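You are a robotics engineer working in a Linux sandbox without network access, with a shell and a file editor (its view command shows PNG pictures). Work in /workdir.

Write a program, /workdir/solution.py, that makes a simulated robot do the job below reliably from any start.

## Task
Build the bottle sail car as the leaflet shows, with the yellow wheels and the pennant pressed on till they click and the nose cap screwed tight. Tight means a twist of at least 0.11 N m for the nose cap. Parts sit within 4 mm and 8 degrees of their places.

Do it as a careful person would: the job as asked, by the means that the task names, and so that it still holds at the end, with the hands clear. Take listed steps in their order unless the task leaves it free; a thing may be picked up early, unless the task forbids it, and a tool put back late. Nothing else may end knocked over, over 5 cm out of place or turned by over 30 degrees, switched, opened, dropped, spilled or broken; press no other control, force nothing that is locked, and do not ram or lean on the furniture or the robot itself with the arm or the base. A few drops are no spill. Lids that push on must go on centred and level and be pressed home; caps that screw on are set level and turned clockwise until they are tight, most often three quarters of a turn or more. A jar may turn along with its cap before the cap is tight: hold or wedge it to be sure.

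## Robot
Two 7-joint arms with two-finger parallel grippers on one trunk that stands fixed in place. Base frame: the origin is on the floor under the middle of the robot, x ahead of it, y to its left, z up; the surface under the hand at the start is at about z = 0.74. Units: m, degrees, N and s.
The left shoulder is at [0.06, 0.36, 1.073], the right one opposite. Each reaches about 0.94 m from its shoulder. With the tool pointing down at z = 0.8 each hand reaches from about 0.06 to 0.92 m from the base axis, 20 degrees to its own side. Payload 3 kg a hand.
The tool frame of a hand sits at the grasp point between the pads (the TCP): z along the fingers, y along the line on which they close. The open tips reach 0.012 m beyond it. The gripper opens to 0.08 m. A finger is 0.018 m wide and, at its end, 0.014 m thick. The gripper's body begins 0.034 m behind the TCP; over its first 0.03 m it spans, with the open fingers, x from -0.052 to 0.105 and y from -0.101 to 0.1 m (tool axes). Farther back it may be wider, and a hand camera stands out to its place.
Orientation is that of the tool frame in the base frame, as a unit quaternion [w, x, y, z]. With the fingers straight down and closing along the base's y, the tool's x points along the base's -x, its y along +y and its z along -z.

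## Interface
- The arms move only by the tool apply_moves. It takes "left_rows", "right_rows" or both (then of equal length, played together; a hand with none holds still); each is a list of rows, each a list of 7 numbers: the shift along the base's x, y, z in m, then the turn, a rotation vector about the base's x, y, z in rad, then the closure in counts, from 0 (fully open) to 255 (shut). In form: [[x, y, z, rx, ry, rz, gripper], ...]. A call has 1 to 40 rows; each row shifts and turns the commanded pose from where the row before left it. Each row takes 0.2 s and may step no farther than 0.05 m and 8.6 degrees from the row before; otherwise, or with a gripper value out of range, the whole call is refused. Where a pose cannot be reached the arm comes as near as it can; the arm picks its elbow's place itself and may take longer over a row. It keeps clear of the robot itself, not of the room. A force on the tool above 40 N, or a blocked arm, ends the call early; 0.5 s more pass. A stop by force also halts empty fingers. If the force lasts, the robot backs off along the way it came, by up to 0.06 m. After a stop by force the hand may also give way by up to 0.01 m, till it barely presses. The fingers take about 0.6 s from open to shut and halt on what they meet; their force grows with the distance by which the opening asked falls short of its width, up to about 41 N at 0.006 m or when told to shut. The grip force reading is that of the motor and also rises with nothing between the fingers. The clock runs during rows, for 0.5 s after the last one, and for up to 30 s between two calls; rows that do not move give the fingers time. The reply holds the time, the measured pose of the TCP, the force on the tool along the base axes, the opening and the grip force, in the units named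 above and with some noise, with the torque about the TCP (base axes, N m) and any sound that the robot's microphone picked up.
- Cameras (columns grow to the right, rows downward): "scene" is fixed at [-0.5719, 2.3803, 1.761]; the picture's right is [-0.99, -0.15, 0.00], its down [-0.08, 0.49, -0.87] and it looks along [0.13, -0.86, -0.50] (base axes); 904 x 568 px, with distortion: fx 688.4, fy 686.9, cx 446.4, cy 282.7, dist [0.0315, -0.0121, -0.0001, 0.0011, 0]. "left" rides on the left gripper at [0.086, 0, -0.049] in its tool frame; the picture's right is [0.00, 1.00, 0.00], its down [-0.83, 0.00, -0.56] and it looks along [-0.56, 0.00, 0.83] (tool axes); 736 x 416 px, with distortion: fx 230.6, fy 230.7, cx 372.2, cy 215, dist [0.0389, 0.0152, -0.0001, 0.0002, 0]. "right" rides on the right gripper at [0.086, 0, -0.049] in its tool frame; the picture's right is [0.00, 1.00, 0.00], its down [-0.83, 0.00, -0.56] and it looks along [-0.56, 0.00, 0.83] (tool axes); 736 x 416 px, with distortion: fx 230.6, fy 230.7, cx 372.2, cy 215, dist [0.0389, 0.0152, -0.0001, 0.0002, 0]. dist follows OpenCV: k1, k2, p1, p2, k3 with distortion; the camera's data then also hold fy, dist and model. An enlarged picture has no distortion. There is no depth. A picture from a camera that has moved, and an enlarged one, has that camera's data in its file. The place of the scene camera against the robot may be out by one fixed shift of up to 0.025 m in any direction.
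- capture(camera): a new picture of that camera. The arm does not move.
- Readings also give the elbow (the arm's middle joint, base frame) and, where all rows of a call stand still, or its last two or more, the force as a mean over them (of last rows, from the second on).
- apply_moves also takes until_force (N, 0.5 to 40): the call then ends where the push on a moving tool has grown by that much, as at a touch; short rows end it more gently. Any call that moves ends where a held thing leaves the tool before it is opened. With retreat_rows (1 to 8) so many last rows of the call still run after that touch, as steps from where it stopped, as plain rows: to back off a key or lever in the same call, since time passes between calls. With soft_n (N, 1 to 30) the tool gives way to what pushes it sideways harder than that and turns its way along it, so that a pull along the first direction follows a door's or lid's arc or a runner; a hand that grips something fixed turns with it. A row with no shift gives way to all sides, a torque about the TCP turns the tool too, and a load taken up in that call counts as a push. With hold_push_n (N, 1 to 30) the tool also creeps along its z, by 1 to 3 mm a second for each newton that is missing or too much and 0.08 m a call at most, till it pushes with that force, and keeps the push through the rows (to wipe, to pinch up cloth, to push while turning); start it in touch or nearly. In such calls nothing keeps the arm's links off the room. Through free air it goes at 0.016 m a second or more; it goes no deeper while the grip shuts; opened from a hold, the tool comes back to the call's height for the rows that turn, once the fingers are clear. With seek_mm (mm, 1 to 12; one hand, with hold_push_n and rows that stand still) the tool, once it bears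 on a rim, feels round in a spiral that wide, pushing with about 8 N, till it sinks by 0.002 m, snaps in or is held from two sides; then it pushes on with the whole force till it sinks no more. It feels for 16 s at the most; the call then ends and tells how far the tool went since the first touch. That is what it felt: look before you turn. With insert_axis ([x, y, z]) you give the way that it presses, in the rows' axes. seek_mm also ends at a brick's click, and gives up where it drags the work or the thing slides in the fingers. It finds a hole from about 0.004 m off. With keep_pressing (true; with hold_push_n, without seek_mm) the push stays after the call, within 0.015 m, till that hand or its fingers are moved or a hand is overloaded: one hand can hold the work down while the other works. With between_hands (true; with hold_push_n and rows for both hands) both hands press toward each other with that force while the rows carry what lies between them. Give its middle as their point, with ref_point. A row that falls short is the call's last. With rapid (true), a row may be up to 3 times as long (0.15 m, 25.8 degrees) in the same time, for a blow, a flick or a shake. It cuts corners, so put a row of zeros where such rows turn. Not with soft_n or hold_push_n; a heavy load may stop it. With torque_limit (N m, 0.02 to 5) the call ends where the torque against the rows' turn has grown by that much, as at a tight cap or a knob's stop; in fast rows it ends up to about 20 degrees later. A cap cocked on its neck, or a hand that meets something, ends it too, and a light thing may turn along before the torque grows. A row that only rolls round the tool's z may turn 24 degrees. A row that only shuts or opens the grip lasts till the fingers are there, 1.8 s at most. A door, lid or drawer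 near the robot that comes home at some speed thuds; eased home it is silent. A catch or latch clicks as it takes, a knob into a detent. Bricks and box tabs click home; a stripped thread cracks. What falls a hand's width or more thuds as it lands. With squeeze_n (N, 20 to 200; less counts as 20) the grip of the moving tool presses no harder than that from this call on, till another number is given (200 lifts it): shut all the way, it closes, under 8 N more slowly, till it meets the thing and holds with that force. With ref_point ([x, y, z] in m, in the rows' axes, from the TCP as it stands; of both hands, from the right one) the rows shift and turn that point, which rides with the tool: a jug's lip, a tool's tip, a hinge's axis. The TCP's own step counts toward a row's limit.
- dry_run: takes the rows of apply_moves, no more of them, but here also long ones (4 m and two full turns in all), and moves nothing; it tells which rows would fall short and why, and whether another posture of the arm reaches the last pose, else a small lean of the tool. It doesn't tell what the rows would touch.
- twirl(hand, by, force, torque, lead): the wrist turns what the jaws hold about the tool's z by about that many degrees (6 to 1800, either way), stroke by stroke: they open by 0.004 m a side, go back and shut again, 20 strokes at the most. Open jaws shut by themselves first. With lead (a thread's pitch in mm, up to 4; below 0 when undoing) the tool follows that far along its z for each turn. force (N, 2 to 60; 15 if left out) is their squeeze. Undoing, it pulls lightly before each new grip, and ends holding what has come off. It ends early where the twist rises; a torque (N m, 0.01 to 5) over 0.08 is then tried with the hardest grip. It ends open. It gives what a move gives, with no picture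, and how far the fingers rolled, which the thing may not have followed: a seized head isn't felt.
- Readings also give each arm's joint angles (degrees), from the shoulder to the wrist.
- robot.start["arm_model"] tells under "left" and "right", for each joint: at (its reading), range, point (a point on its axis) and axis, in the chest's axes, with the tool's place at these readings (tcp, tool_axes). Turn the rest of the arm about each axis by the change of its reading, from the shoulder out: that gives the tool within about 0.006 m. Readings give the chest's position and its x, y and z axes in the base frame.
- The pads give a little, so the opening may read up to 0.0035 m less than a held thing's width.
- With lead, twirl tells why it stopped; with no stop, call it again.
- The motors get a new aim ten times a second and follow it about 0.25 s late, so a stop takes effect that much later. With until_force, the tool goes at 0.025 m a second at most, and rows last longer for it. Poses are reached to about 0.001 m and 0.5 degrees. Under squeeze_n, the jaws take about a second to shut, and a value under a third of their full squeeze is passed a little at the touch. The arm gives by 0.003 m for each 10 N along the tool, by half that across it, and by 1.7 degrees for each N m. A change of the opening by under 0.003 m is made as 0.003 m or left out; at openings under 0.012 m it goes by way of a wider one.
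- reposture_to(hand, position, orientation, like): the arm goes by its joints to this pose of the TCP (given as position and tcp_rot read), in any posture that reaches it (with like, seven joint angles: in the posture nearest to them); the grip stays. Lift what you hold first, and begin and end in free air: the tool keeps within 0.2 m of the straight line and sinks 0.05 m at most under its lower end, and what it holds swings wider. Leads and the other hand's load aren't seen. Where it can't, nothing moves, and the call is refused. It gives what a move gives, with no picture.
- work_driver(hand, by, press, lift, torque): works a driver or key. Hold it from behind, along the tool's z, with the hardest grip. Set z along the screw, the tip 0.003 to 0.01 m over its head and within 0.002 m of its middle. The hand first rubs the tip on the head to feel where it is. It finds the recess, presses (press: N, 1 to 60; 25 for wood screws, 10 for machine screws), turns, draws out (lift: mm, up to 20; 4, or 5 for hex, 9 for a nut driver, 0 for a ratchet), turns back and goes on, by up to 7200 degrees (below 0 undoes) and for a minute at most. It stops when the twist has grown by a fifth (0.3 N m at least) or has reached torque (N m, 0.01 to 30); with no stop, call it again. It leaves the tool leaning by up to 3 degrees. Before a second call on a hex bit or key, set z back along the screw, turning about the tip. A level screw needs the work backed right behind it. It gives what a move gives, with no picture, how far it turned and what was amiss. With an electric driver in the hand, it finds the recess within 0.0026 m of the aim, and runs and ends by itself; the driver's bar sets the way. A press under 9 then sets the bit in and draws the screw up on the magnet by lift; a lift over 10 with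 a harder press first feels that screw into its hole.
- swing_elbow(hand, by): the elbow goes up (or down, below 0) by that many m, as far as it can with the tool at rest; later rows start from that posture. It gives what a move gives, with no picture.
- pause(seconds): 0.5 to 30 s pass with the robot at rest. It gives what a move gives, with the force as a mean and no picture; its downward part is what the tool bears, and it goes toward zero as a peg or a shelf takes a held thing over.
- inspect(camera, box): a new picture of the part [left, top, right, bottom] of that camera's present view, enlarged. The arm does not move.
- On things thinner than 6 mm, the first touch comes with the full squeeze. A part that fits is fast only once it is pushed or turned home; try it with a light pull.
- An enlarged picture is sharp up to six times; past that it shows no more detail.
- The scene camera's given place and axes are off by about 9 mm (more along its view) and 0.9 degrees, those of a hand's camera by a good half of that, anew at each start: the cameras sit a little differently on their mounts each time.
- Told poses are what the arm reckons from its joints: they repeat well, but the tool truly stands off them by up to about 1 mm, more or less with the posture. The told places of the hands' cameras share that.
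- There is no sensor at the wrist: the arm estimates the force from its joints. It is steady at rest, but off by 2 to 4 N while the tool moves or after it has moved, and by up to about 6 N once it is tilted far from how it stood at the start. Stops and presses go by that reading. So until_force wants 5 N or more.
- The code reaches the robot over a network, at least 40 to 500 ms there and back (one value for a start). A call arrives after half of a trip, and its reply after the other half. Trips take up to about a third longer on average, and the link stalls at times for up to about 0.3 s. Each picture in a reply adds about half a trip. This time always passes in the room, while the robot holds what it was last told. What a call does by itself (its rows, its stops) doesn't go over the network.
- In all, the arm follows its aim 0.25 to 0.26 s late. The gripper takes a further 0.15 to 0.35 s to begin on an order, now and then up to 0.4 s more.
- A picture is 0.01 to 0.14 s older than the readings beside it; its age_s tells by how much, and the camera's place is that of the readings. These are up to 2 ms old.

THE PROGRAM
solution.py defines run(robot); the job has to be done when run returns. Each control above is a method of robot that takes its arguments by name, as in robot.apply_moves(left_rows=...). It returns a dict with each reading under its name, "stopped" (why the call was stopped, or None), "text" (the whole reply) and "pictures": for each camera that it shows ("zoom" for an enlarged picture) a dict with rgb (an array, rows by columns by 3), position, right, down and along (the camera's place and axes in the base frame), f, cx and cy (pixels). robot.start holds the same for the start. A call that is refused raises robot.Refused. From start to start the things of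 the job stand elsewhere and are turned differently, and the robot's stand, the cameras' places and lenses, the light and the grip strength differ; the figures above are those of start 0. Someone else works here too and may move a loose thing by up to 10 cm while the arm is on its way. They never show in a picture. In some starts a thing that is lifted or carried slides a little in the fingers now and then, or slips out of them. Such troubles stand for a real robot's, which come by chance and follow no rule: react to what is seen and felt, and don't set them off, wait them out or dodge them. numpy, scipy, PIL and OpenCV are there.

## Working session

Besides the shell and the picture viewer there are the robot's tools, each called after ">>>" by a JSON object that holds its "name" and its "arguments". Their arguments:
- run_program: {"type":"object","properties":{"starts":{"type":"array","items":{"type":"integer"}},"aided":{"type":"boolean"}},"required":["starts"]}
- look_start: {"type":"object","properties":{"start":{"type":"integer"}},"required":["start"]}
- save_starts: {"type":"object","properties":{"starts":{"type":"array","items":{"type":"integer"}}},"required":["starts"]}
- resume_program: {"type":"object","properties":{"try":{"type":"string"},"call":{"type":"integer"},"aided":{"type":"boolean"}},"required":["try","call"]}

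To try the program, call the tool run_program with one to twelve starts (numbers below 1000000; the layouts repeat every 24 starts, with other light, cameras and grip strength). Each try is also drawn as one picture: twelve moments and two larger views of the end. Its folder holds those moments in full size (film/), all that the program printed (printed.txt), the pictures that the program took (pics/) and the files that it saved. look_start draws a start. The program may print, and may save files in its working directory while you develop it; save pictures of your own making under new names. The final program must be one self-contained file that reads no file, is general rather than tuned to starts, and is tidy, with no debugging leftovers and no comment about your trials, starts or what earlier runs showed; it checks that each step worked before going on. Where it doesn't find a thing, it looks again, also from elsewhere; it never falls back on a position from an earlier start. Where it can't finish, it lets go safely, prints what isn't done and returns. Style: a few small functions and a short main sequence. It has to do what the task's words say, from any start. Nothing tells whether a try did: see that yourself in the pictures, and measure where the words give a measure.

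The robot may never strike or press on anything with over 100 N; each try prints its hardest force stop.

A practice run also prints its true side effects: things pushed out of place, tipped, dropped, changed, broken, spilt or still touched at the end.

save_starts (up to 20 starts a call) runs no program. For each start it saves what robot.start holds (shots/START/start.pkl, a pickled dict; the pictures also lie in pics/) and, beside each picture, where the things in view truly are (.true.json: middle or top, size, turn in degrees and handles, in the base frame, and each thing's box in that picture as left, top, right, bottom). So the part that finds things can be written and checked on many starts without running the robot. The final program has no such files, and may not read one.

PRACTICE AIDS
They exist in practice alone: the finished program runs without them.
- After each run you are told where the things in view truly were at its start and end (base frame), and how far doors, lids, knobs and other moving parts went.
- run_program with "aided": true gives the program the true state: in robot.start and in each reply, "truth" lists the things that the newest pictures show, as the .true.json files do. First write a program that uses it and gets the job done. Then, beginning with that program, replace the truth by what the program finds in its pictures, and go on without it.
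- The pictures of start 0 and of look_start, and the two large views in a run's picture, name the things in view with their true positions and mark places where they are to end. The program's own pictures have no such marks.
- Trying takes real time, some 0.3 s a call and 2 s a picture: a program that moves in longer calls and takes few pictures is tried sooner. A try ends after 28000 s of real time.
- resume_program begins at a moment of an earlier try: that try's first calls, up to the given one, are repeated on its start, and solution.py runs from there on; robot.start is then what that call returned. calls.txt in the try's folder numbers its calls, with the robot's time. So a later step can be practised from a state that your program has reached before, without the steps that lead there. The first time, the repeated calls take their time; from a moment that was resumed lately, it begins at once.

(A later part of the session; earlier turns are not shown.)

```bash
cd /workdir && wc -l src/*.py && cat src/a_geometry.py src/b_parts.py
```

```text
   149 src/a_geometry.py
   165 src/b_parts.py
   231 src/c_vision.py
   247 src/d_arms.py
   472 src/e_planning.py
    69 src/f_measuring.py
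   220 src/g_finding.py
   187 src/h_handling.py
   279 src/i_assembly.py
    79 src/j_main.py
  2098 total
"""Builds the bottle sail car of the leaflet with two arms.

Lengths are in mm and angles in degrees; a pose is a 4 x 4 matrix. Every part has a
model made of convex solids. The models are fitted to the hand cameras' pictures to
find the parts, and they are what the arms keep clear of.
"""
import collections
import functools
import itertools

import cv2
import numpy as np
from scipy.spatial import ConvexHull, cKDTree
from scipy.spatial.transform import Rotation


class Trouble(Exception):
    """A step did not go as planned."""


class NoRoom(Trouble):
    """A step can't be done with the car where it is."""


# ---------------------------------------------------------------- poses

def shift(x=0.0, y=0.0, z=0.0):
    pose = np.eye(4)
    pose[:3, 3] = x, y, z
    return pose


def screw(motion):
    """The pose made of a shift (first three numbers) and a rotation vector (last three)."""
    pose = shift(*motion[:3])
    pose[:3, :3] = cv2.Rodrigues(np.radians(np.array(motion[3:], float)))[0]
    return pose


def turn(x=0.0, y=0.0, z=0.0):
    return screw([0, 0, 0, x, y, z])


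def inv(pose):
    return np.linalg.inv(pose)


def place_of(pose):
    return pose[..., :3, 3]


def moved(pose, points):
    return np.asarray(points, float) @ pose[:3, :3].T + pose[:3, 3]


def unit(vector):
    return np.asarray(vector, float) / np.linalg.norm(vector)


def step_between(start, end):
    """The shift and the rotation vector, in base axes, that lead from one pose to another."""
    rotation = Rotation.from_matrix(end[:3, :3] @ start[:3, :3].T).as_rotvec(degrees=True)
    return np.r_[place_of(end) - place_of(start), rotation]


def gap_between(start, end):
    """How far apart two poses are: distance and angle."""
    return np.linalg.norm(step_between(start, end).reshape(2, 3), axis=1)


def stepped(pose, step):
    return shift(*place_of(pose)) @ screw(step) @ shift(*-place_of(pose)) @ pose


def line(start, end, length=45.0, angle=8.0):
    """Evenly spaced poses after start, up to end."""
    count = max(1, int(np.ceil(max(gap_between(start, end) / (length, angle)))))
    return [stepped(start, step_between(start, end) * (i + 1) / count) for i in range(count)]


def swung(pose, axis, direction, pivot=None):
    """The pose turned the shortest way, so that its own axis points along a direction."""
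    rotation = Rotation.align_vectors([direction], [pose[:3, :3] @ axis])[0]
    about = shift(*(place_of(pose) if pivot is None else pivot))
    return about @ turn(*rotation.as_rotvec(degrees=True)) @ inv(about) @ pose


def heading(vector):
    return np.degrees(np.arctan2(vector[1], vector[0]))


def angle_between(a, b):
    return np.degrees(np.arccos(np.clip(unit(a) @ unit(b), -1, 1)))


X, Y, Z = np.eye(3)
DOWN = turn(y=180)


# ---------------------------------------------------------------- shapes

class Solid:
    """A convex body of one colour."""

    def __init__(self, corners, colour=None, pose=np.eye(4)):
        self.corners, self.colour = moved(pose, corners), colour
        self.hull = ConvexHull(self.corners)
        self.planes = np.unique(self.hull.equations.round(5), axis=0)

    def skin(self, spacing):
        """Points spread over the surface."""
        points = []
        for a, b, c in self.corners[self.hull.simplices]:
            n = int(max(np.linalg.norm([b - a, c - a, c - b], axis=1)) / spacing) + 1
            i, j = np.triu_indices(n + 1)
            points.append(a + np.outer(i / n, b - a) + np.outer((j - i) / n, c - a))
        points = np.vstack(points)
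        return points[np.unique((points / spacing).round(), axis=0, return_index=True)[1]]

    def distance(self, points):
        """How far the points lie outside (never more than they truly do)."""
        heights = self.planes[:, :3] @ np.reshape(points, (-1, 3)).T + self.planes[:, 3:]
        return heights.max(axis=0).reshape(np.shape(points)[:-1])

    def hides(self, eye, points):
        """Which of the points lie behind this solid, seen from the eye."""
        at_eye = self.planes[:, :3] @ eye + self.planes[:, 3] + 0.2
        slope = (points - eye) @ self.planes[:, :3].T + 1e-9
        crossing = -at_eye / slope
        enters = np.where(slope < 0, crossing, 0).max(axis=1)
        return enters < np.where(slope > 0, crossing, 1).min(axis=1).clip(max=1)


def box(xs, ys, zs, colour=None, pose=np.eye(4)):
    return Solid(list(itertools.product(xs, ys, zs)), colour, pose)


def slab(outline, zs, colour=None, pose=np.eye(4)):
    return Solid([(x, y, z) for x, y in outline for z in zs], colour, pose)


def lathe(profile, colour=None, pose=np.eye(4), sides=32):
    """A body turned about z from a profile of (radius, z) pairs."""
    angles = np.linspace(0, 2 * np.pi, sides, endpoint=False)
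    return Solid([(r * np.cos(a), r * np.sin(a), z) for r, z in profile for a in angles], colour, pose)


def rod(radius, z0, z1, colour=None, pose=np.eye(4), sides=32):
    return lathe([(radius, z0), (radius, z1)], colour, pose, sides)


# ---------------------------------------------------------------- parts

TABLE = 740.0
UPRIGHT = turn(x=90)


class Kind:
    """What is known of a part in advance, in its own frame.

    shape    its solids; colour is the one it is looked for by
    stops    the directions that may point up when it is set down
    falls    those that may point up besides when it has fallen
    pinches  where it can be gripped: middle, direction of closing, width, cost
    stand    the direction that points up in its holder on a parts board
    holder   the solids of that holder
    spins    whether it is round about its z
    """

    def __init__(self, name, colour, shape, stops, falls=(), pinches=(), stand=None, holder=None, spins=False):
        self.name, self.colour, self.shape = name, colour, shape
        self.stops, self.falls = stops, list(falls)
        self.pinches, self.stand, self.spins = pinches, stand, spins
        self.holder = holder and Kind(name + " holder", None, holder, [])
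        self.corners = np.vstack([solid.corners for solid in shape])
        self.spot = np.vstack([solid.corners for solid in shape if solid.colour == colour]).mean(axis=0)
        self.middle = (self.corners.min(axis=0) + self.corners.max(axis=0)) / 2
        self.radius = np.linalg.norm(self.corners - self.middle, axis=1).max()
        self.skin = np.vstack([solid.skin(max(2.5, self.radius / 22)) for solid in shape])
        spans = np.c_[self.corners.min(axis=0), self.corners.max(axis=0)]
        self.envelope = rod(1.08 * spans[0, 1], *spans[2], sides=8) if spins else box(*spans)

    def resting(self, up, yaw, place):
        """The pose in which it rests with its middle above a place."""
        pose = turn(z=yaw) @ swung(np.eye(4), up, Z)
        return shift(*(place - np.r_[moved(pose, self.middle)[:2], moved(pose, self.corners)[:, 2].min()])) @ pose


def chassis_shape():
    deck = [(x, side * y) for x, y in ((-100, 15.8), (-84, 27.8), (99.8, 27.8)) for side in (-1, 1)]
    shape = [slab(deck, (5.2, 10), "teal"),
             box((38, 60), (-11, 11), (10, 36.1), "wood"), rod(4, 36.1, 36.2, "dark", shift(49)),
             box((68, 99), (-8, 8), (10, 22.1), "wood"), box((73.3, 93.7), (-2.2, 2.2), (22.1, 22.2), "dark")]
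    for x, side in itertools.product((-34, 14), (-1, 1)):
        shape.append(box((x - 7.8, x + 7.8), (22.7 * side, 27.7 * side), (10, 35.8), "wood"))
    return shape + [rod(6.2, -30, 30, "bright", shift(x) @ UPRIGHT, 16) for x in (-66, 66)]


def sail_shape():
    stripes = [slab([(6.4, z), (69 - 0.72 * z, z), (55.3 - 0.72 * z, z + 19), (6.4, z + 19)], (-1, 1), colour, UPRIGHT)
               for z, colour in ((4, "pink"), (23, "white"), (42, "pink"), (61, "white"))]
    return stripes + [rod(6.6, 0, 92, "white"), rod(4.3, 92, 92.1, "dark")]


def lid(radius, height, colour, filling="wood", wall=1.5):
    """A bottle cap, with the edge of its top, and its underside."""
    return [lathe([(radius, 0), (radius, height - 1), (radius - 1, height)], colour),
            rod(radius - 1, height, height + 0.1, "crease"), rod(radius - wall, -0.1, 0, filling)]


POCKET = [box((15, 21), (-19, 19), (-6, 18))]
CHASSIS = Kind("chassis", "teal", chassis_shape(), [Z], [Y, -Y, -Z],
               [((49, 0, 27), X, 22, 0), ((49, 0, 27), Y, 22, 0.1), ((-34, 0, 27), Y, 56, 0.2), ((14, 0, 27), Y, 56, 0.2),
                ((-10, 25, 28), X, 64, 0.4), ((-10, -25, 28), X, 64, 0.4), ((-10, 0, 7), Y, 56, 1)])
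AXLE = Kind("axle", "red", lid(21, 12, "red") + [lathe([(3, 0), (3, -71), (1.8, -72)], "wood", sides=16)],
            [(-1, 0, 0.26), -Z], [], [((0, 0, 6), Y, 42, 0), ((0, 0, -25), Y, 6, 1), ((0, 0, -55), Y, 6, 1.5)],
            stand=-X, holder=POCKET + [box((-2, 21), (-13, 13), (-59, -51))], spins=True)
WHEEL = Kind("yellow wheel", "yellow", lid(21, 12, "yellow") + [rod(3.6, -0.2, 0, "dark")],
             [Z, -Z, -X], [], [((0, 0, 6), Y, 42, 0)], stand=-X, holder=POCKET, spins=True)
BOTTLE = Kind("bottle", "orange",
              [rod(21.6, 8, 87.5, "orange"), lathe([(18, 0), (21.3, 4), (21.7, 8)], "white"),
               lathe([(22, 87.5), (20.8, 93), (12.5, 106)], "white"),
               rod(16.5, 106, 108, "bright"), rod(12.7, 108, 125, "bright")],
              [Z, -X], [], [((0, 0, 120), Y, 26, 0), ((0, 0, 47), Y, 44, 0.1), ((0, 0, 20), Y, 44, 1), ((0, 0, 75), Y, 44, 1)], spins=True)
CAP = Kind("cap", "blue", lid(16.2, 13, "blue", "dark", 3),
           [Z, -X], [-Z], [((0, 0, 7), Y, 32, 0), ((0, 0, 11), Y, 32, 0.1)], spins=True)
FIN = Kind("fin", "yellow",
           [slab([(-13.3, 0), (16, 0), (30.3, 38), (14.7, 38)], (-1.5, 1.5), "yellow", UPRIGHT),
            box((-9.8, 9.8), (-1.5, 1.5), (-12, 0), "yellow")],
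           [Y, -Y], [], [((17, 0, 26), Y, 3, 0), ((0, 0, -11), X, 20, 0.5), ((11, 0, 19), (0.88, 0, -0.47), 25, 1)],
           stand=Z, holder=[box((-17.5, 17.5), (-9, 9), (-12, 0)), box((-126, -112), (-10, 6), (-12, -3))])
MAST = Kind("mast", "red", [rod(3.8, 0, 60, "wood", sides=16), rod(7.3, 59, 66.5, "red"),
                            lathe([(3.8, 65.5), (3.8, 174), (3, 175)], "wood", sides=16)],
            [(-1, 0, 0.03)], [(-1, 0, -0.06)],
            [((0, 0, 160), Y, 7.6, 0), ((0, 0, 90), Y, 7.6, 0.1), ((0, 0, 125), Y, 7.6, 0.3), ((0, 0, 35), Y, 7.6, 1)],
            stand=Z, holder=[rod(17, 0, 26, sides=8)], spins=True)
SAIL = Kind("sail", "pink", sail_shape(), [(-0.09, 1, 0), (-0.09, -1, 0)], [],
            [((0, 0, 80), Y, 13, 0), ((0, 0, 90.6), X, 13, 0.1), ((0, 0, 45), Y, 13, 1)],
            stand=Z, holder=[rod(4, 0, 26, sides=8)])
PENNANT = Kind("pennant", "purple",
               [lathe([(8, 0), (8, 15), (5, 18)], "purple"), rod(2, 18, 40, "wood", sides=16),
                slab([(2.3, 23.2), (34, 31.3), (2.3, 39.2)], (-1, 1), "purple", UPRIGHT)],
               [(-0.2, 1, 0), (-0.2, -1, 0), Z], [X],
               [((0, 0, 8), turn(z=angle)[:3, 0], 16, 0) for angle in (-70, -40, -12, 12, 40, 70, 90)]
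               + [((0, 0, 20), Z, 40, 2)])
BOARD = Kind("parts board", "wood", [box((-125, 125), (-120, 120), (0, 9), "wood")], [Z])
BOARD.skin = BOARD.skin[(np.abs(BOARD.skin[:, :2]) > (124, 119)).any(axis=1)]  # its top counts as floor
LEAFLET = Kind("leaflet", "paper",
               [slab([(-10, 0), (10, 0), (146, 272), (126, 272)], (-222, 222), "paper", UPRIGHT)], [Z])
KIT = [BOARD, BOARD, CHASSIS, BOTTLE, SAIL, AXLE, AXLE, MAST, FIN, WHEEL, WHEEL, CAP, PENNANT]


def pointing(place, towards, tilt, camera_over=True):
    """A tool pose that leans out of the vertical towards a heading."""
    return shift(*place) @ turn(z=towards) @ turn(y=-tilt) @ DOWN @ turn(z=180 * camera_over)


# A seat is where a part belongs: its pose on a base part, and how far it slides to get there. The tool that
# brings it and the one that holds the base are given in the chassis' frame: x aft, y to the yellow side, z up.
Seat = collections.namedtuple("Seat", "kind base pose stroke side tool hold", defaults=(None, None, None))
BY_POSTS = pointing((-10, 30, 33), -90, 40)
SEATS = {
    **{f"{end} axle": Seat(AXLE, "chassis", shift(x, -30.5) @ turn(x=90), 72,
                           "left", pointing((x, -42, 5), 90, 35), BY_POSTS)
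       for end, x in (("front", -66), ("rear", 66))},
    **{f"{end} wheel": Seat(WHEEL, f"{end} axle", shift(z=-62) @ turn(x=180), 10,
                            "right", pointing((x, 44, 4), -90, 55), pointing((x, -44, 4), 90, 55))
       for end, x in (("rear", 66), ("front", -66))},
    "bottle": Seat(BOTTLE, "chassis", shift(37, 0, 32) @ turn(y=-90), 26),
    "cap": Seat(CAP, "bottle", shift(z=115.3), 10,
                "left", pointing((-94, 0, 35), 0, 70), pointing((-9, 0, 35), 180, 25, False)),
    "fin": Seat(FIN, "chassis", shift(83.5, 0, 22), 12),
    "mast": Seat(MAST, "chassis", shift(49, 0, 10), 26),
    "sail": Seat(SAIL, "mast", shift(z=66.5), 108.5),
    "pennant": Seat(PENNANT, "mast", shift(z=162), 13)}
AXLES, WHEELS = list(SEATS)[:2], list(SEATS)[2:4]


class Thing:
    """A part in the room. It may ride on a carrier: a hand or another part."""

    def __init__(self, kind, pose):
        self.kind, self.carrier, self.offset, self.vague = kind, None, pose, False

    @property
    def pose(self):
        return self.offset if self.carrier is None else self.carrier.pose @ self.offset

    @pose.setter
    def pose(self, pose):
        self.offset = pose if self.carrier is None else inv(self.carrier.pose) @ pose

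    @property
    def middle(self):
        return moved(self.pose, self.kind.middle)

    @property
    def corners(self):
        return moved(self.pose, self.kind.corners)

    def ride(self, carrier):
        pose = self.pose
        self.carrier = carrier
        self.pose = pose

    def rides(self, carrier):
        return self.carrier is carrier or isinstance(self.carrier, Thing) and self.carrier.rides(carrier)

    @property
    def skin(self):
        return moved(self.pose, self.kind.skin)

    def bodies(self):
        return [(solid, self.pose) for solid in self.kind.shape]
```

```bash
cd /workdir && cat src/d_arms.py src/e_planning.py
```

```text
# ---------------------------------------------------------------- arms

class Kinematics:
    """An arm's joints, for many postures at once."""
    EASY = np.array([15.0, 15, 5, 110, 0, 55, -45])

    def __init__(self, model, chest):
        self.zero = np.array(model["at"])
        self.low, self.high = np.array(model["range"]).T
        self.low[3] = 30
        self.points = moved(chest, 1000 * np.array(model["point"]))
        self.axes = np.array([unit(chest[:3, :3] @ axis) for axis in model["axis"]])
        self.twists = np.zeros((7, 4, 4))
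        self.twists[:, :3, :3] = np.cross(np.eye(3), self.axes[:, None])
        self.twists[:, :3, 3] = np.cross(self.points, self.axes)
        tool = shift(*1000 * np.array(model["tcp"]))
        tool[:3, :3] = Rotation.from_matrix(np.array(model["tool_axes"]).T).as_matrix()
        self.tool = chest @ tool

    def forward(self, postures):
        """The tool poses, and every joint's point and axis."""
        angles = np.radians(postures - self.zero)[..., None, None]
        chain = np.eye(4) + np.sin(angles) * self.twists + (1 - np.cos(angles)) * (self.twists @ self.twists)
        for joint in range(1, 7):
            chain[:, joint] = chain[:, joint - 1] @ chain[:, joint]
        joints = chain[..., :3, :3] @ np.stack([self.points, self.axes], axis=-1)
        return chain[:, 6] @ self.tool, joints[..., 0] + place_of(chain), joints[..., 1]

    def elbow(self, posture):
        return self.forward(posture[None])[1][0, 3]

    def improve(self, postures, goals, pull=0):
        """Postures nearer to some tool poses by the least motion, and their misses. Pull draws them to an easy one."""
        tools, points, axes = self.forward(postures)
        twist = Rotation.from_matrix(goals[:, :3, :3] @ tools[:, :3, :3].transpose(0, 2, 1)).as_rotvec()
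        error = np.hstack([(place_of(goals) - place_of(tools)) / 300, twist])[..., None]
        rates = np.concatenate([np.cross(axes, place_of(tools)[:, None] - points) / 300, axes], axis=2)
        back = rates @ np.linalg.inv(rates.transpose(0, 2, 1) @ rates + 0.004 * np.eye(6))
        ease = np.radians((self.EASY - postures) * (0, 0, 0.3, 0, 0.15, 0, 0) * pull)[..., None]
        change = np.degrees(ease + back @ (error - rates.transpose(0, 2, 1) @ ease))[..., 0]
        postures = postures + change / np.maximum(1, np.abs(change).max(axis=1, keepdims=True) / 25)
        postures[:, :6] = postures[:, :6].clip(self.low[:6], self.high[:6])
        return postures, np.linalg.norm(error[..., 0], axis=1)

    def track(self, posture, tools):
        """The postures that the robot goes through when it follows some tool poses."""
        for tool in tools:
            for _ in range(2):
                posture = self.improve(posture[None], tool[None])[0][0]
            yield posture

    def solve(self, goals):
        """Easy postures for tool poses, and the strain of each: infinite where it can't be reached."""
        goals = np.reshape(goals, (-1, 4, 4))
        postures = np.tile(self.EASY, (len(goals), 1))
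        own = self.forward(postures[:1])[0][0, :3, :3].T @ goals[:, :3, :3]
        sense = np.sign(self.axes[6] @ self.tool[:3, 2])
        postures[:, 6] += sense * np.degrees(np.arctan2(own[:, 1, 0] - own[:, 0, 1], own[:, 0, 0] + own[:, 1, 1]))
        for iteration in range(18):
            postures, misses = self.improve(postures, goals, iteration < 12)
        postures[:, 6] = (postures[:, 6] - self.EASY[6] + 180) % 360 + self.EASY[6] - 180
        room = np.minimum(postures - self.low, self.high - postures)
        strain = (np.clip(1 - room / 40, 0, 1) ** 2).sum(axis=1) + 0.3 * (postures[:, 4] / 90) ** 2
        strain += np.clip(1 - np.abs(postures[:, 5]) / 20, 0, 1)  # a straight wrist turns unpredictably
        reached = (misses < 0.005) & (room.min(axis=1) > 7)
        return postures, np.where(reached, strain, np.inf)


LENS = shift(86, 0, -49) @ turn(y=-34.2) @ turn(z=90)
UNTRUED, TRUED = np.array([[6, 6, 12, 0.7, 0.7, 0.7], [2, 2, 2, 0.25, 0.25, 0.25]])  # how far a camera may be off
SAG = 14  # how far an elbow may sink before it is raised again; left alone it strays out sideways
HAND_BODY = [box((-22, 22), (-104, 104), (-107, -33)), box((-56, -20), (-21, 21), (-82, -40)),
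             box((20, 110), (-16, 16), (-84, -43)), rod(52, -260, -107, sides=8)]


@functools.lru_cache(None)
def fingers(width):
    """The fingers' solids at an opening, in the tool frame."""
    tip, shank = ((0, 12), (13, 12), (0, -8), (15, -8)), ((1, -8), (15, -8), (10, -34), (27, -34))
    return [Solid([(x, side * (width / 2 + y), z) for x in (-9, 9) for y, z in profile])
            for profile in (tip, shank) for side in (-1, 1)]


class Hand:
    """One arm with its gripper and its camera."""

    def __init__(self, cell, side):
        self.cell, self.side, self.outward = cell, side, 1 if side == "left" else -1
        chest = shift(*1000 * np.array(cell.reply["chest position"]))
        self.arm = Kinematics(cell.robot.start["arm_model"][side], chest)
        self.closure, self.gripping, self.way_back, self.shunned = 0, False, None, []
        self.gains, self.mount, self.play = np.ones(3), np.eye(4), UNTRUED
        self.read()

    def read(self):
        reply, side = self.cell.reply, self.side
        self.pose = shift(*1000 * np.array(reply[side + "_position"]))
        self.pose[:3, :3] = Rotation.from_quat(np.roll(reply[side + "_tcp_rot"], -1)).as_matrix()
        self.posture = np.array(reply[side + "_joint angles"])
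        self.width = 1000 * reply[side + "_width"]
        self.force, self.torque = np.array(reply[side + "_ft_force"]), np.array(reply[side + "_torque"])

    @property
    def other(self):
        return next(hand for hand in self.cell.hands if hand is not self)

    @property
    def load(self):
        return [thing for thing in self.cell.things if thing.rides(self)]

    @property
    def held(self):
        return next((thing for thing in self.cell.things if thing.carrier is self), None)

    @property
    def eye(self):
        return place_of(self.pose @ LENS)

    def sees(self, point):
        x, y, z = moved(inv(self.pose @ LENS), point)
        return abs(x) < 1.45 * z and abs(y) < 0.82 * z

    def rows(self, poses):
        poses = [self.pose] + list(poses)
        return [[*map(float, step_between(a, b) * np.repeat([1e-3, np.pi / 180], 3)), self.closure]
                for a, b in zip(poses, poses[1:])]

    def can_follow(self, poses):
        """Asks the robot whether the arm would get through some poses."""
        rows = self.rows(poses[::-int(np.ceil(len(poses) / 40))][::-1])
        return "fall short" not in self.cell.ask("dry_run", **{self.side + "_rows": rows})["text"]

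    def follow(self, poses, **options):
        """Moves through poses, one to a row. Returns why it was stopped, if it was."""
        rows = self.rows(poses)
        for first in range(0, len(rows), 40):
            self.cell.call("apply_moves", **{self.side + "_rows": rows[first:first + 40]}, **options)
            if self.cell.reply["stopped"]:
                return self.cell.reply["stopped"]
        return None

    def go(self, goal, length=20.0, angle=5.0, **options):
        return self.follow(line(self.pose, goal, length, angle), **options)

    def sag(self, posture, tool):
        """How much lower the elbow is in a posture than in the easy one for that tool pose."""
        return self.arm.elbow(self.arm.solve(tool)[0][0])[2] - self.arm.elbow(posture)[2]

    def raise_elbow(self):
        if (sag := self.sag(self.posture, self.pose)) > SAG / 2:
            self.cell.call("swing_elbow", hand=self.side, by=float(sag) / 1000)

    def set_jaws(self, width, **options):
        self.closure, self.gripping = int(np.clip(round(255 * (1 - width / 80)), 0, 255)), False
        self.follow([self.pose], **options)

    def pinch(self, kind, width):
        """Shuts the jaws, gently on parts that would squash. Tells whether they met something of about that width."""
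        self.set_jaws(11.6 * (kind is SAIL), squeeze_n=20 if kind is BOTTLE else 200)
        self.gripping = True
        return 0.55 * width < self.width + 1 < width + 4

    def view(self, points=None, margin=12):
        """A picture of all that the camera sees, or an enlarged one of some points with a margin round them."""
        size = np.array([736, 416])
        window = np.r_[0, 0, size]
        if points is not None:
            local = moved(inv(self.pose @ LENS @ self.mount), np.atleast_2d(points))
            local = np.vstack([local + margin * step for step in (X, -X, Y, -Y)])
            flat = local[:, :2] / local[:, 2:].clip(min=10)
            pixels = (230 * flat * (1 + 0.04 * (flat ** 2).sum(axis=1, keepdims=True)) + size / 2).clip(0, size)
            half = size / 2 * max(1 / 6, *np.ptp(pixels, axis=0) / size)
            middle = ((pixels.min(axis=0) + pixels.max(axis=0)) / 2).clip(half, size - half)
            window = np.r_[middle - half, middle + half]
        picture = self.cell.ask("inspect", camera=self.side, box=[int(round(n)) for n in window])["pictures"]["zoom"]
        blockers = [(solid, hand.pose) for hand in self.cell.hands for solid in fingers(round(hand.width))]
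        return View(picture, self.mount, self.gains, blockers + [(solid, self.other.pose) for solid in HAND_BODY])


class Cell:
    """The robot and the things that it knows of."""

    def __init__(self, robot):
        self.robot, self.reply = robot, robot.start
        self.things, self.lost = [], [Thing(kind, np.eye(4)) for kind in KIT]
        self.built = {"chassis": self.lost[KIT.index(CHASSIS)]}
        self.table, self.table_half, self.clicks, self.shunned, self.ready = np.eye(4), 2000.0, 0, [], False
        self.hands = self.left, self.right = Hand(self, "left"), Hand(self, "right")

    def ask(self, control, **arguments):
        try:
            return getattr(self.robot, control)(**arguments)
        except self.robot.Refused as refusal:
            raise Trouble(f"the robot refused {control}: {refusal}") from refusal

    def call(self, control, **arguments):
        """Makes a move and takes in the readings, the sounds and any slip."""
        self.reply = self.ask(control, **arguments)
        self.clicks += any(sound in (self.reply.get("heard") or "") for sound in ("snap", "click"))
        for hand in self.hands:
            hand.read()
        stop = self.reply["stopped"] or ""
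        for hand in self.hands:
            if hand.held and "left the tool" in stop and f"{hand.side} hand" in stop:
                self.lose(hand.held)
                raise Trouble(f"something slipped out of the {hand.side} hand")

    @property
    def car(self):
        return self.built["chassis"]

    @property
    def free_hands(self):
        return [hand for hand in self.hands if not hand.held]

    def seat_pose(self, seat):
        return self.built[seat.base].pose @ seat.pose

    def group(self, thing):
        """A thing and all that rides on it."""
        return [thing] + [other for other in self.built.values() if other.rides(thing)]

    def lose(self, thing):
        thing.ride(None)
        self.things = [other for other in self.things if other not in self.group(thing)]
        self.lost.append(thing)

    def note(self, thing):
        self.lost.remove(thing)
        self.things += self.group(thing)

    def all(self, kind):
        return [thing for thing in self.things if thing.kind is kind]

    def floor(self, points, margin=2):
        """The height of the table or the parts board under points; the boards count a margin wider."""
        heights = np.full(np.shape(points)[:-1], TABLE)
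        for board in self.all(BOARD):
            heights[(np.abs(moved(inv(board.pose), points)[..., :2]) - margin < (125, 120)).all(axis=-1)] = TABLE + 9
        return heights

    def inset(self, points):
        """How far points lie within the table's near edge, and within its ends."""
        local = moved(inv(self.table), points)
        return local[..., 0], self.table_half - np.abs(local[..., 1])


# ---------------------------------------------------------------- planning

MIDDLE = np.array([600.0, 0.0])  # where both hands reach best
MEETING = (620, 0, 900)  # where one hand takes a thing from the other
OPENING, NARROW = 18, 9  # how much wider than a thing the jaws are when they come to it
LOOKOUTS = [(440, 380, 1080, -20), (440, 380, 1080, 0), (480, 170, 1090, 0), (620, 440, 1090, -50), (760, 400, 1120, -90)]
ELBOW_ROOM = np.repeat([100, 76, 54, 30], [4, 2, 3, 3])  # round each of these balls the robot lets no other arm in
WALL_ROOM = (80, 95, 110, 125, 72, 72)  # round the balls of the forearm, at the table's ends
STROKE = 40  # how far the cap can be turned at a time above the deck


def arm_balls(arm, posture, tool):
    """The middles of balls along an arm: six for forearm and wrist, and then the hand's."""
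    _, (points,), (axes,) = arm.forward(posture[None])
    elbow, wrist = points[3], points[5]
    return np.vstack([wrist + np.outer((0.25, 0.5, 0.75, 1), elbow - wrist), wrist + np.outer((50, -50), axes[5]),
                      moved(tool, [(0, 0, -130), (0, 0, -180), (0, 0, -230), (0, -70, -70), (0, 0, -70), (0, 70, -70)])])


class Room:
    """Tells how far a hand, at some opening and with some load, would be from everything else.

    beside is the stance of the other arm, or None if that arm will be out of the way.
    """

    def __init__(self, hand, width, beside, load=(), ignore=(), extra=()):
        ignore = [*hand.load, *ignore, *(() if beside else hand.other.load)]
        things = [thing for thing in hand.cell.things if thing not in ignore] + list(extra)
        self.hand, self.balls = hand, np.full((len(ELBOW_ROOM), 3), 1e4)
        points = np.vstack([np.zeros(3)] + [thing.skin for thing in things])
        if beside:
            self.balls = arm_balls(hand.other.arm, beside.posture, beside.pose)
            points = np.vstack([points, moved(beside.pose, hand_skin(round(beside.width)))])
        solids = fingers(round(width)) + HAND_BODY
        solids += [Solid(thing.kind.envelope.corners, pose=inv(hand.pose) @ thing.pose) for thing in load]
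        self.corners = np.vstack([solid.corners for solid in solids])
        self.planes = np.vstack([solid.planes for solid in solids])
        self.firsts = np.cumsum([0] + [len(solid.planes) for solid in solids[:-1]])
        self.low, self.high = self.corners.min(axis=0)[:, None] - 30, self.corners.max(axis=0)[:, None] + 30
        self.tree, self.points = cKDTree(points, balanced_tree=False), np.r_[points.T, np.ones((1, len(points)))]

    def at(self, tool, posture):
        corners, balls = moved(tool, self.corners), arm_balls(self.hand.arm, posture, tool)
        cell, arm = self.hand.cell, balls[:6]
        gap = min((corners[:, 2] - cell.floor(corners)).min(), arm[:, 2].min() - TABLE - 62,
                  cell.inset(corners)[1].min() - 10, (cell.inset(arm)[1] - WALL_ROOM).min(),
< truncated lines 296-449 >
...e @ turn(z=level + spin) for spin in range(0, 360, 15)])


def apart(poses, pose):
    """The distances and the angles between many poses and one."""
    cosines = ((poses[..., :3, :3] * pose[:3, :3]).sum(axis=(-2, -1)) - 1) / 2
    return np.linalg.norm(place_of(poses) - place_of(pose), axis=-1), np.degrees(np.arccos(cosines.clip(-1, 1)))


def shyness(poses, shunned):
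    """An extra cost for poses that are near ones where something went wrong."""
    return sum(1.5 * (distances < 60) * (angles < 14) for distances, angles in (apart(poses, pose) for pose in shunned))


class Reach:
    """What it costs to have a hand on a thing at some pose, for each of the thing's grips.

    There the jaws are wider than the thing by opening, and the tool is near the pose like, if that is given.
    The empty hand comes and goes along its fingers, the thing along way, and there has to be room for some more
    motions. The car may by then be in car_pose, and the other arm in the stance beside.
    """

    def __init__(self, hand, thing, pose, opening=OPENING, like=None, way=45 * Z, motions=(), car_pose=None,
                 beside=None, cost=0.0):
        self.hand, self.pose, self.opening, self.grips = hand, pose, opening, grips_on(thing)
        self.motions = [shift(*share * way) for share in (0.25, 0.55, 1) if way.any()] + list(motions)
        self.tools = alike_poses(thing.kind, pose)[None] @ np.array([grip.tool for grip in self.grips])[:, None]
        tilts = np.degrees(np.arccos(-self.tools[..., 2, 2].clip(-1, 1)))
        corners = np.vstack([solid.corners for solid in fingers(min(grip.width for grip in self.grips)) + HAND_BODY])
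        usable = (tilts < 95) & ((self.tools[..., 2, :3] @ corners.T).min(axis=2) + self.tools[..., 2, 3] > TABLE)
        costs = cost + 0.3 * (tilts / 45) ** 2 + 2 * self.tools[..., 2, 1] ** 2 + shyness(self.tools, hand.shunned)
        costs += (hand.outward * (250 * self.tools[..., 1, 2] - self.tools[..., 1, 3]) / 170).clip(0)  # wrist across
        if like is not None:
            distances, angles = apart(self.tools, like)
            usable, costs = usable & (distances < 14) & (angles < 17), costs + (angles / 12) ** 2
        elif beside is None and hand.other.held not in (None, thing):
            beside = hand.other
        self.costs, self.unsolved = np.where(usable, costs, np.inf), usable
        self.postures = np.zeros((*tilts.shape, 7))
        car = [] if car_pose is None else list(hand.cell.built.values())
        extra = [Thing(each.kind, car_pose @ inv(car[0].pose) @ each.pose) for each in car]
        self.rooms = functools.lru_cache(None)(lambda width: [
            Room(hand, min(80, width + opening), beside, ignore=[thing] + car, extra=extra + left)
            for left in ([Thing(thing.kind, pose)], [])])
        self.best = functools.lru_cache(None)(self.best)

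    def least(self, wanted=False):
        """A lower bound on the cost of each grip. For the wanted grips it includes the arm's strain."""
        fresh = self.unsolved & np.reshape(wanted, (-1, 1))
        if fresh.any():
            self.postures[fresh], strains = self.hand.arm.solve(self.tools[fresh])
            self.costs[fresh] += strains
            self.unsolved &= ~fresh
        return self.costs.min(axis=1)

    def best(self, index):
        """The cost of a grip with the room round it taken into account, and the tool's pose for it."""
        best, (full, empty) = (np.inf, None), self.rooms(self.grips[index].width)
        for spin in np.argsort(self.costs[index]):
            cost, tool, posture = self.costs[index, spin], self.tools[index, spin], self.postures[index, spin]
            if cost >= best[0]:
                break
            gap = full.at(tool, posture)
            cost += 0.25 * max(0, 4 - gap)
            checks = [(full, tool @ shift(z=-back)) for back in (11, 25, 45)] + [(empty, m @ tool) for m in self.motions]
            if gap > 0.8 and cost < best[0] and all(room.at(pose, posture) > 0.8 for room, pose in checks):
                best = cost, tool
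        return best


class Holding:
    """The reach of a hand that has the thing already."""

    def __init__(self, hand):
        self.hand, self.opening, self.grips = hand, 0, grips_on(hand.held)

    def least(self, wanted=False):
        return np.r_[np.full(len(self.grips) - 1, np.inf), 0]

    def best(self, index):
        return 0, self.hand.pose


def plan_grip(starts, ends):
    """The cheapest grip that serves both at one of the starts and at one of the ends."""
    best = Plan(np.inf)
    for start, end in itertools.product(starts, ends):
        if start.hand is not end.hand:
            continue
        own = np.array([grip.cost for grip in start.grips])
        hopeful = own + start.least() + end.least() < best.cost
        hopeful &= own + start.least(hopeful) + end.least() < best.cost
        bounds = own + start.least() + end.least(hopeful)
        for index in np.argsort(bounds):
            if bounds[index] >= best.cost:
                break
            if start.best(index)[0] < np.inf:
                (first, pick), (second, place) = start.best(index), end.best(index)
                if own[index] + first + second < best.cost:
                    best = Plan(own[index] + first + second, start.hand, start.grips[index].width, start.opening,
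                                pick, place, end.pose)
    return best


def feasible(reaches):
    return any(plan_grip([reach], [reach]).hand for reach in reaches)


def group_points(cell, thing):
    """Points on a thing and on all that rides on it, in its own frame."""
    return moved(inv(thing.pose), np.vstack([np.r_[each.corners, each.skin] for each in cell.group(thing)]))


def settled(cell, thing, pose):
    """The pose that a thing takes, with all that rides on it, when it is set on the table like this."""
    points = group_points(cell, thing)
    if len(points) > len(thing.kind.corners) + len(thing.kind.skin):
        planes = ConvexHull(points).equations
        depths = -(planes[:, :3] @ thing.kind.middle + planes[:, 3]) / (planes[:, :3] @ -pose[2, :3]).clip(min=1e-6)
        pose = swung(pose, planes[depths.argmin(), :3], -Z)
    return shift(z=cell.floor(moved(pose, thing.kind.middle)) - moved(pose, points)[:, 2].min()) @ pose


def footing(cell, feet, others):
    """How much room there is round footprints (the last axis but one) before other points or the table's rim."""
    feet = np.concatenate([feet[..., :2], 0 * feet[..., :1]], axis=-1)
    gaps = cKDTree(others * (1, 1, 0)).query(feet, distance_upper_bound=150)[0]
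    return np.min([gaps, *cell.inset(feet)], axis=0).min(axis=-1)


def free_spots(cell, thing, up, yaw, near=MIDDLE, keep_out=np.zeros((0, 3))):
    """Some places, well apart, where a thing can rest turned so with room round it: a cost and the pose."""
    pose = turn(z=yaw) @ swung(np.eye(4), up, Z) @ shift(*-thing.kind.middle)
    points = moved(pose, group_points(cell, thing))
    foot, height = np.unique((points[:, :2] / 12).round(), axis=0) * 12, np.ptp(points[:, 2])
    others = np.vstack([other.skin for other in cell.things if other is not thing and not other.rides(thing)]
                       + [keep_out[keep_out[:, 2] < TABLE + height + 40]])
    places = np.array(list(itertools.product(range(440, 840, 15), range(-600, 700, 15))), float)
    places = places[np.linalg.norm(places - near, axis=1) < 450]
    gaps, wanted = footing(cell, places[:, None] + foot, others), 60 + height / 2
    costs = np.linalg.norm(places - near, axis=1) / 250 + 1.8 * (1 - gaps / wanted).clip(0)
    costs[gaps < 14] = np.inf
    for _ in range(5):
        if costs.min() < np.inf:
            place = places[costs.argmin()]
            yield costs.min(), settled(cell, thing, shift(*place) @ pose)
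            costs[np.linalg.norm(places - place, axis=1) < 70] = np.inf


def stops_for(cell, thing, ups, **wishes):
    """Free spots for a thing, in each way that it can rest and be turned, the best first."""
    stops = [stop for up in ups for yaw in ((0,) if thing.kind.spins and abs(up[2]) == 1 else range(0, 360, 30))
             for stop in free_spots(cell, thing, up, yaw, **wishes)]
    return sorted(stops, key=lambda stop: stop[0])


def plan_regrip(cell, thing, starts, ends):
    """Where to set a thing down on the way, so that it can be taken anew with a grip that suits one of the ends."""
    best = Plan(np.inf)
    for cost, pose in stops_for(cell, thing, thing.kind.stops)[:90]:
        if cost + 1.5 >= best.cost:
            break
        there = [Reach(hand, thing, pose) for hand in {reach.hand for reach in starts + ends}]
        plan = plan_grip(starts, there)
        if cost + plan.cost < best.cost:
            cost += plan.cost + plan_grip(there, ends).cost
            best = plan._replace(cost=cost) if cost < best.cost else best
    return best


def plan_meeting(cell, thing, starts, ends):
    """How to hold a thing up, so that the other hand can take it with a grip that suits one of the ends."""
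    best = Plan(np.inf)
    givers = [start for start in starts if any(end.hand is start.hand.other for end in ends)]
    for up, yaw in itertools.product([X, -X, Z, -Z] + [Y, -Y] * (not thing.kind.spins), range(0, 360, 45)):
        pose = shift(*MEETING) @ turn(z=yaw) @ swung(np.eye(4), up, Z) @ shift(*-thing.kind.middle)
        for giver in {start.hand for start in givers}:
            plan = plan_grip(givers, [Reach(giver, thing, pose, 12)])
            if plan.cost + 1 < best.cost:
                stance = Stance(plan.end, giver.arm.solve(plan.end)[0][0], plan.width + 6)
                cost = plan.cost + plan_grip([Reach(giver.other, thing, pose, way=0 * Z, beside=stance)], ends).cost
                best = plan._replace(cost=cost) if cost < best.cost else best
    return best


def plan_rest(cell, thing, starts, near=MIDDLE):
    """Any place near another where a thing can be set down."""
    for _, pose in stops_for(cell, thing, thing.kind.stops + thing.kind.falls, near=near)[:90]:
        plan = plan_grip(starts, [Reach(hand, thing, pose, 12) for hand in {start.hand for start in starts}])
        if plan.hand:
            return plan
    return Plan(np.inf)


def plan_nudge(cell, thing):
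    """A level stroke of the shut fingers that pushes a thing to where it has more room."""
    points, middle = thing.skin, moved(thing.pose, thing.kind.spot)
    others = np.vstack([other.skin for other in cell.things if other is not thing and not other.rides(thing)])
    strokes = []
    for towards in range(0, 360, 30):
        way, across = turn(z=towards)[:3, :2].T
        gaps = footing(cell, points + np.multiply.outer((15, 30, 50), way)[:, None], others)
        cost = np.linalg.norm((middle + 50 * way)[:2] - MIDDLE) / 100 - gaps.clip(max=40).sum() / 30
        path = points[np.abs((points - middle) @ across) < 10]
        behind = middle + (((path - middle) @ way).min() - 18) * way
        for hand, spin, tilt, z in itertools.product(
                cell.hands, range(0, 360, 90), (0, 25), np.arange(TABLE + 14, path[:, 2].max() + 10.5, 3)):
            start = pointing((*behind[:2], z), towards + spin, tilt)
            strokes.append((cost + (z - TABLE) / 20 + tilt / 50, hand, start, shift(*55 * way) @ start))
    rooms = {hand: [Room(hand, 0, None, ignore=left) for left in ([], [thing])] for hand in cell.hands}
    for cost, hand, start, end in sorted(strokes, key=lambda each: each[0] + shyness(each[2], each[1].shunned)):
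        full, empty = rooms[hand]
        if all(empty.at(pose, hand.posture) > 1 for pose in [start] + line(start, end, 10)):
            tools = [start, shift(z=20) @ start, shift(z=45) @ start, end]
            postures, strains = hand.arm.solve(tools)
            if strains.max() < np.inf and all(full.at(*each) > 1 for each in zip(tools[:3], postures)):
                return Plan(cost, hand, start=start, end=end)
    return Plan(np.inf)


def swings(seat, pose):
    """The motions to both ends of a stroke, if a part is screwed into a seat at that pose."""
    return [pose @ turn(z=side * STROKE / 2) @ inv(pose) for side in (1, -1) if seat.kind is CAP]


def work_tools(cell, seats):
    """The hands' poses at the car while some seats are filled, in the chassis' frame."""
    tools = []
    for seat in seats:
        hand = getattr(cell, seat.side)
        pose = seat.pose if seat.base == "chassis" else SEATS[seat.base].pose @ seat.pose
        motions = [np.eye(4), shift(*(seat.stroke + 20) * pose[:3, 2])] + swings(seat, pose)
        tools += [(hand, motion @ seat.tool) for motion in motions] + [(hand.other, seat.hold)]
    return tools


def stand_of(car):
    """The pose that the car would have, where it is, on all four wheels."""
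    return shift(*place_of(car.pose)[:2], TABLE + 21) @ turn(z=heading(car.pose[:3, 0]))


def plan_work_place(cell, seats, yaw):
    """Where the car is to stand while some seats are filled, the room taken up there, and the loose parts in it."""
    tools, car = work_tools(cell, seats), cell.group(cell.car)
    loose = [thing for thing in cell.things if thing.kind in KIT[3:] and thing not in car and not holder_of(cell, thing)]
    body = box((-100, 100), (-44, 44), (-21, 36)).skin(12)
    area = np.vstack([body + (0, side, 0) for side in (-35, 35)] + [moved(tool, hand_skin(50)) for _, tool in tools])
    present = stand_of(cell.car)
    poses = np.array([shift(x, y, TABLE + 21) @ turn(z=yaw + extra) for x in range(520, 800, 20)
                      for y in range(-160, 200, 20) for extra in range(-30, 31, 15)] + [present])
    gaps = footing(cell, np.array([moved(pose, body[body[:, 2] < -20]) for pose in poses]),
                   np.vstack([thing.skin for thing in cell.things if thing not in loose + car]))
    usable = (gaps > 10) & (cell.floor(place_of(poses)) == TABLE)
    poses, tree = poses[usable], cKDTree(area)
    solved = [hand.arm.solve(poses @ tool) for hand, tool in tools]
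    in_way = [[thing for thing in loose if tree.query(moved(inv(pose), thing.corners[::3]), distance_upper_bound=40)[0]
               .min() < 5 + thing.kind.radius / 3] for pose in poses]
    costs = (1 - gaps[usable] / 30).clip(0) + 2 * np.mean([strains for _, strains in solved], axis=0)
    costs += 0.4 * np.array([len(things) for things in in_way]) + 0.8 * (poses != present).any(axis=(1, 2))
    costs += shyness(poses, cell.shunned)
    rooms = {hand: Room(hand, 60, None, ignore=loose + car) for hand in cell.hands}
    best = np.inf, None
    for i in np.argsort(costs):
        if costs[i] >= best[0]:
            break
        gap = min(rooms[hand].at(poses[i] @ tool, postures[i]) for (hand, tool), (postures, _) in zip(tools, solved))
        if gap > 2:
            best = min(best, (costs[i] + max(0, 1 - gap / 8), i))
    if best[1] is None:
        raise Trouble("there is no place to work on the car")
    return poses[best[1]], moved(poses[best[1]], area), in_way[best[1]]
```

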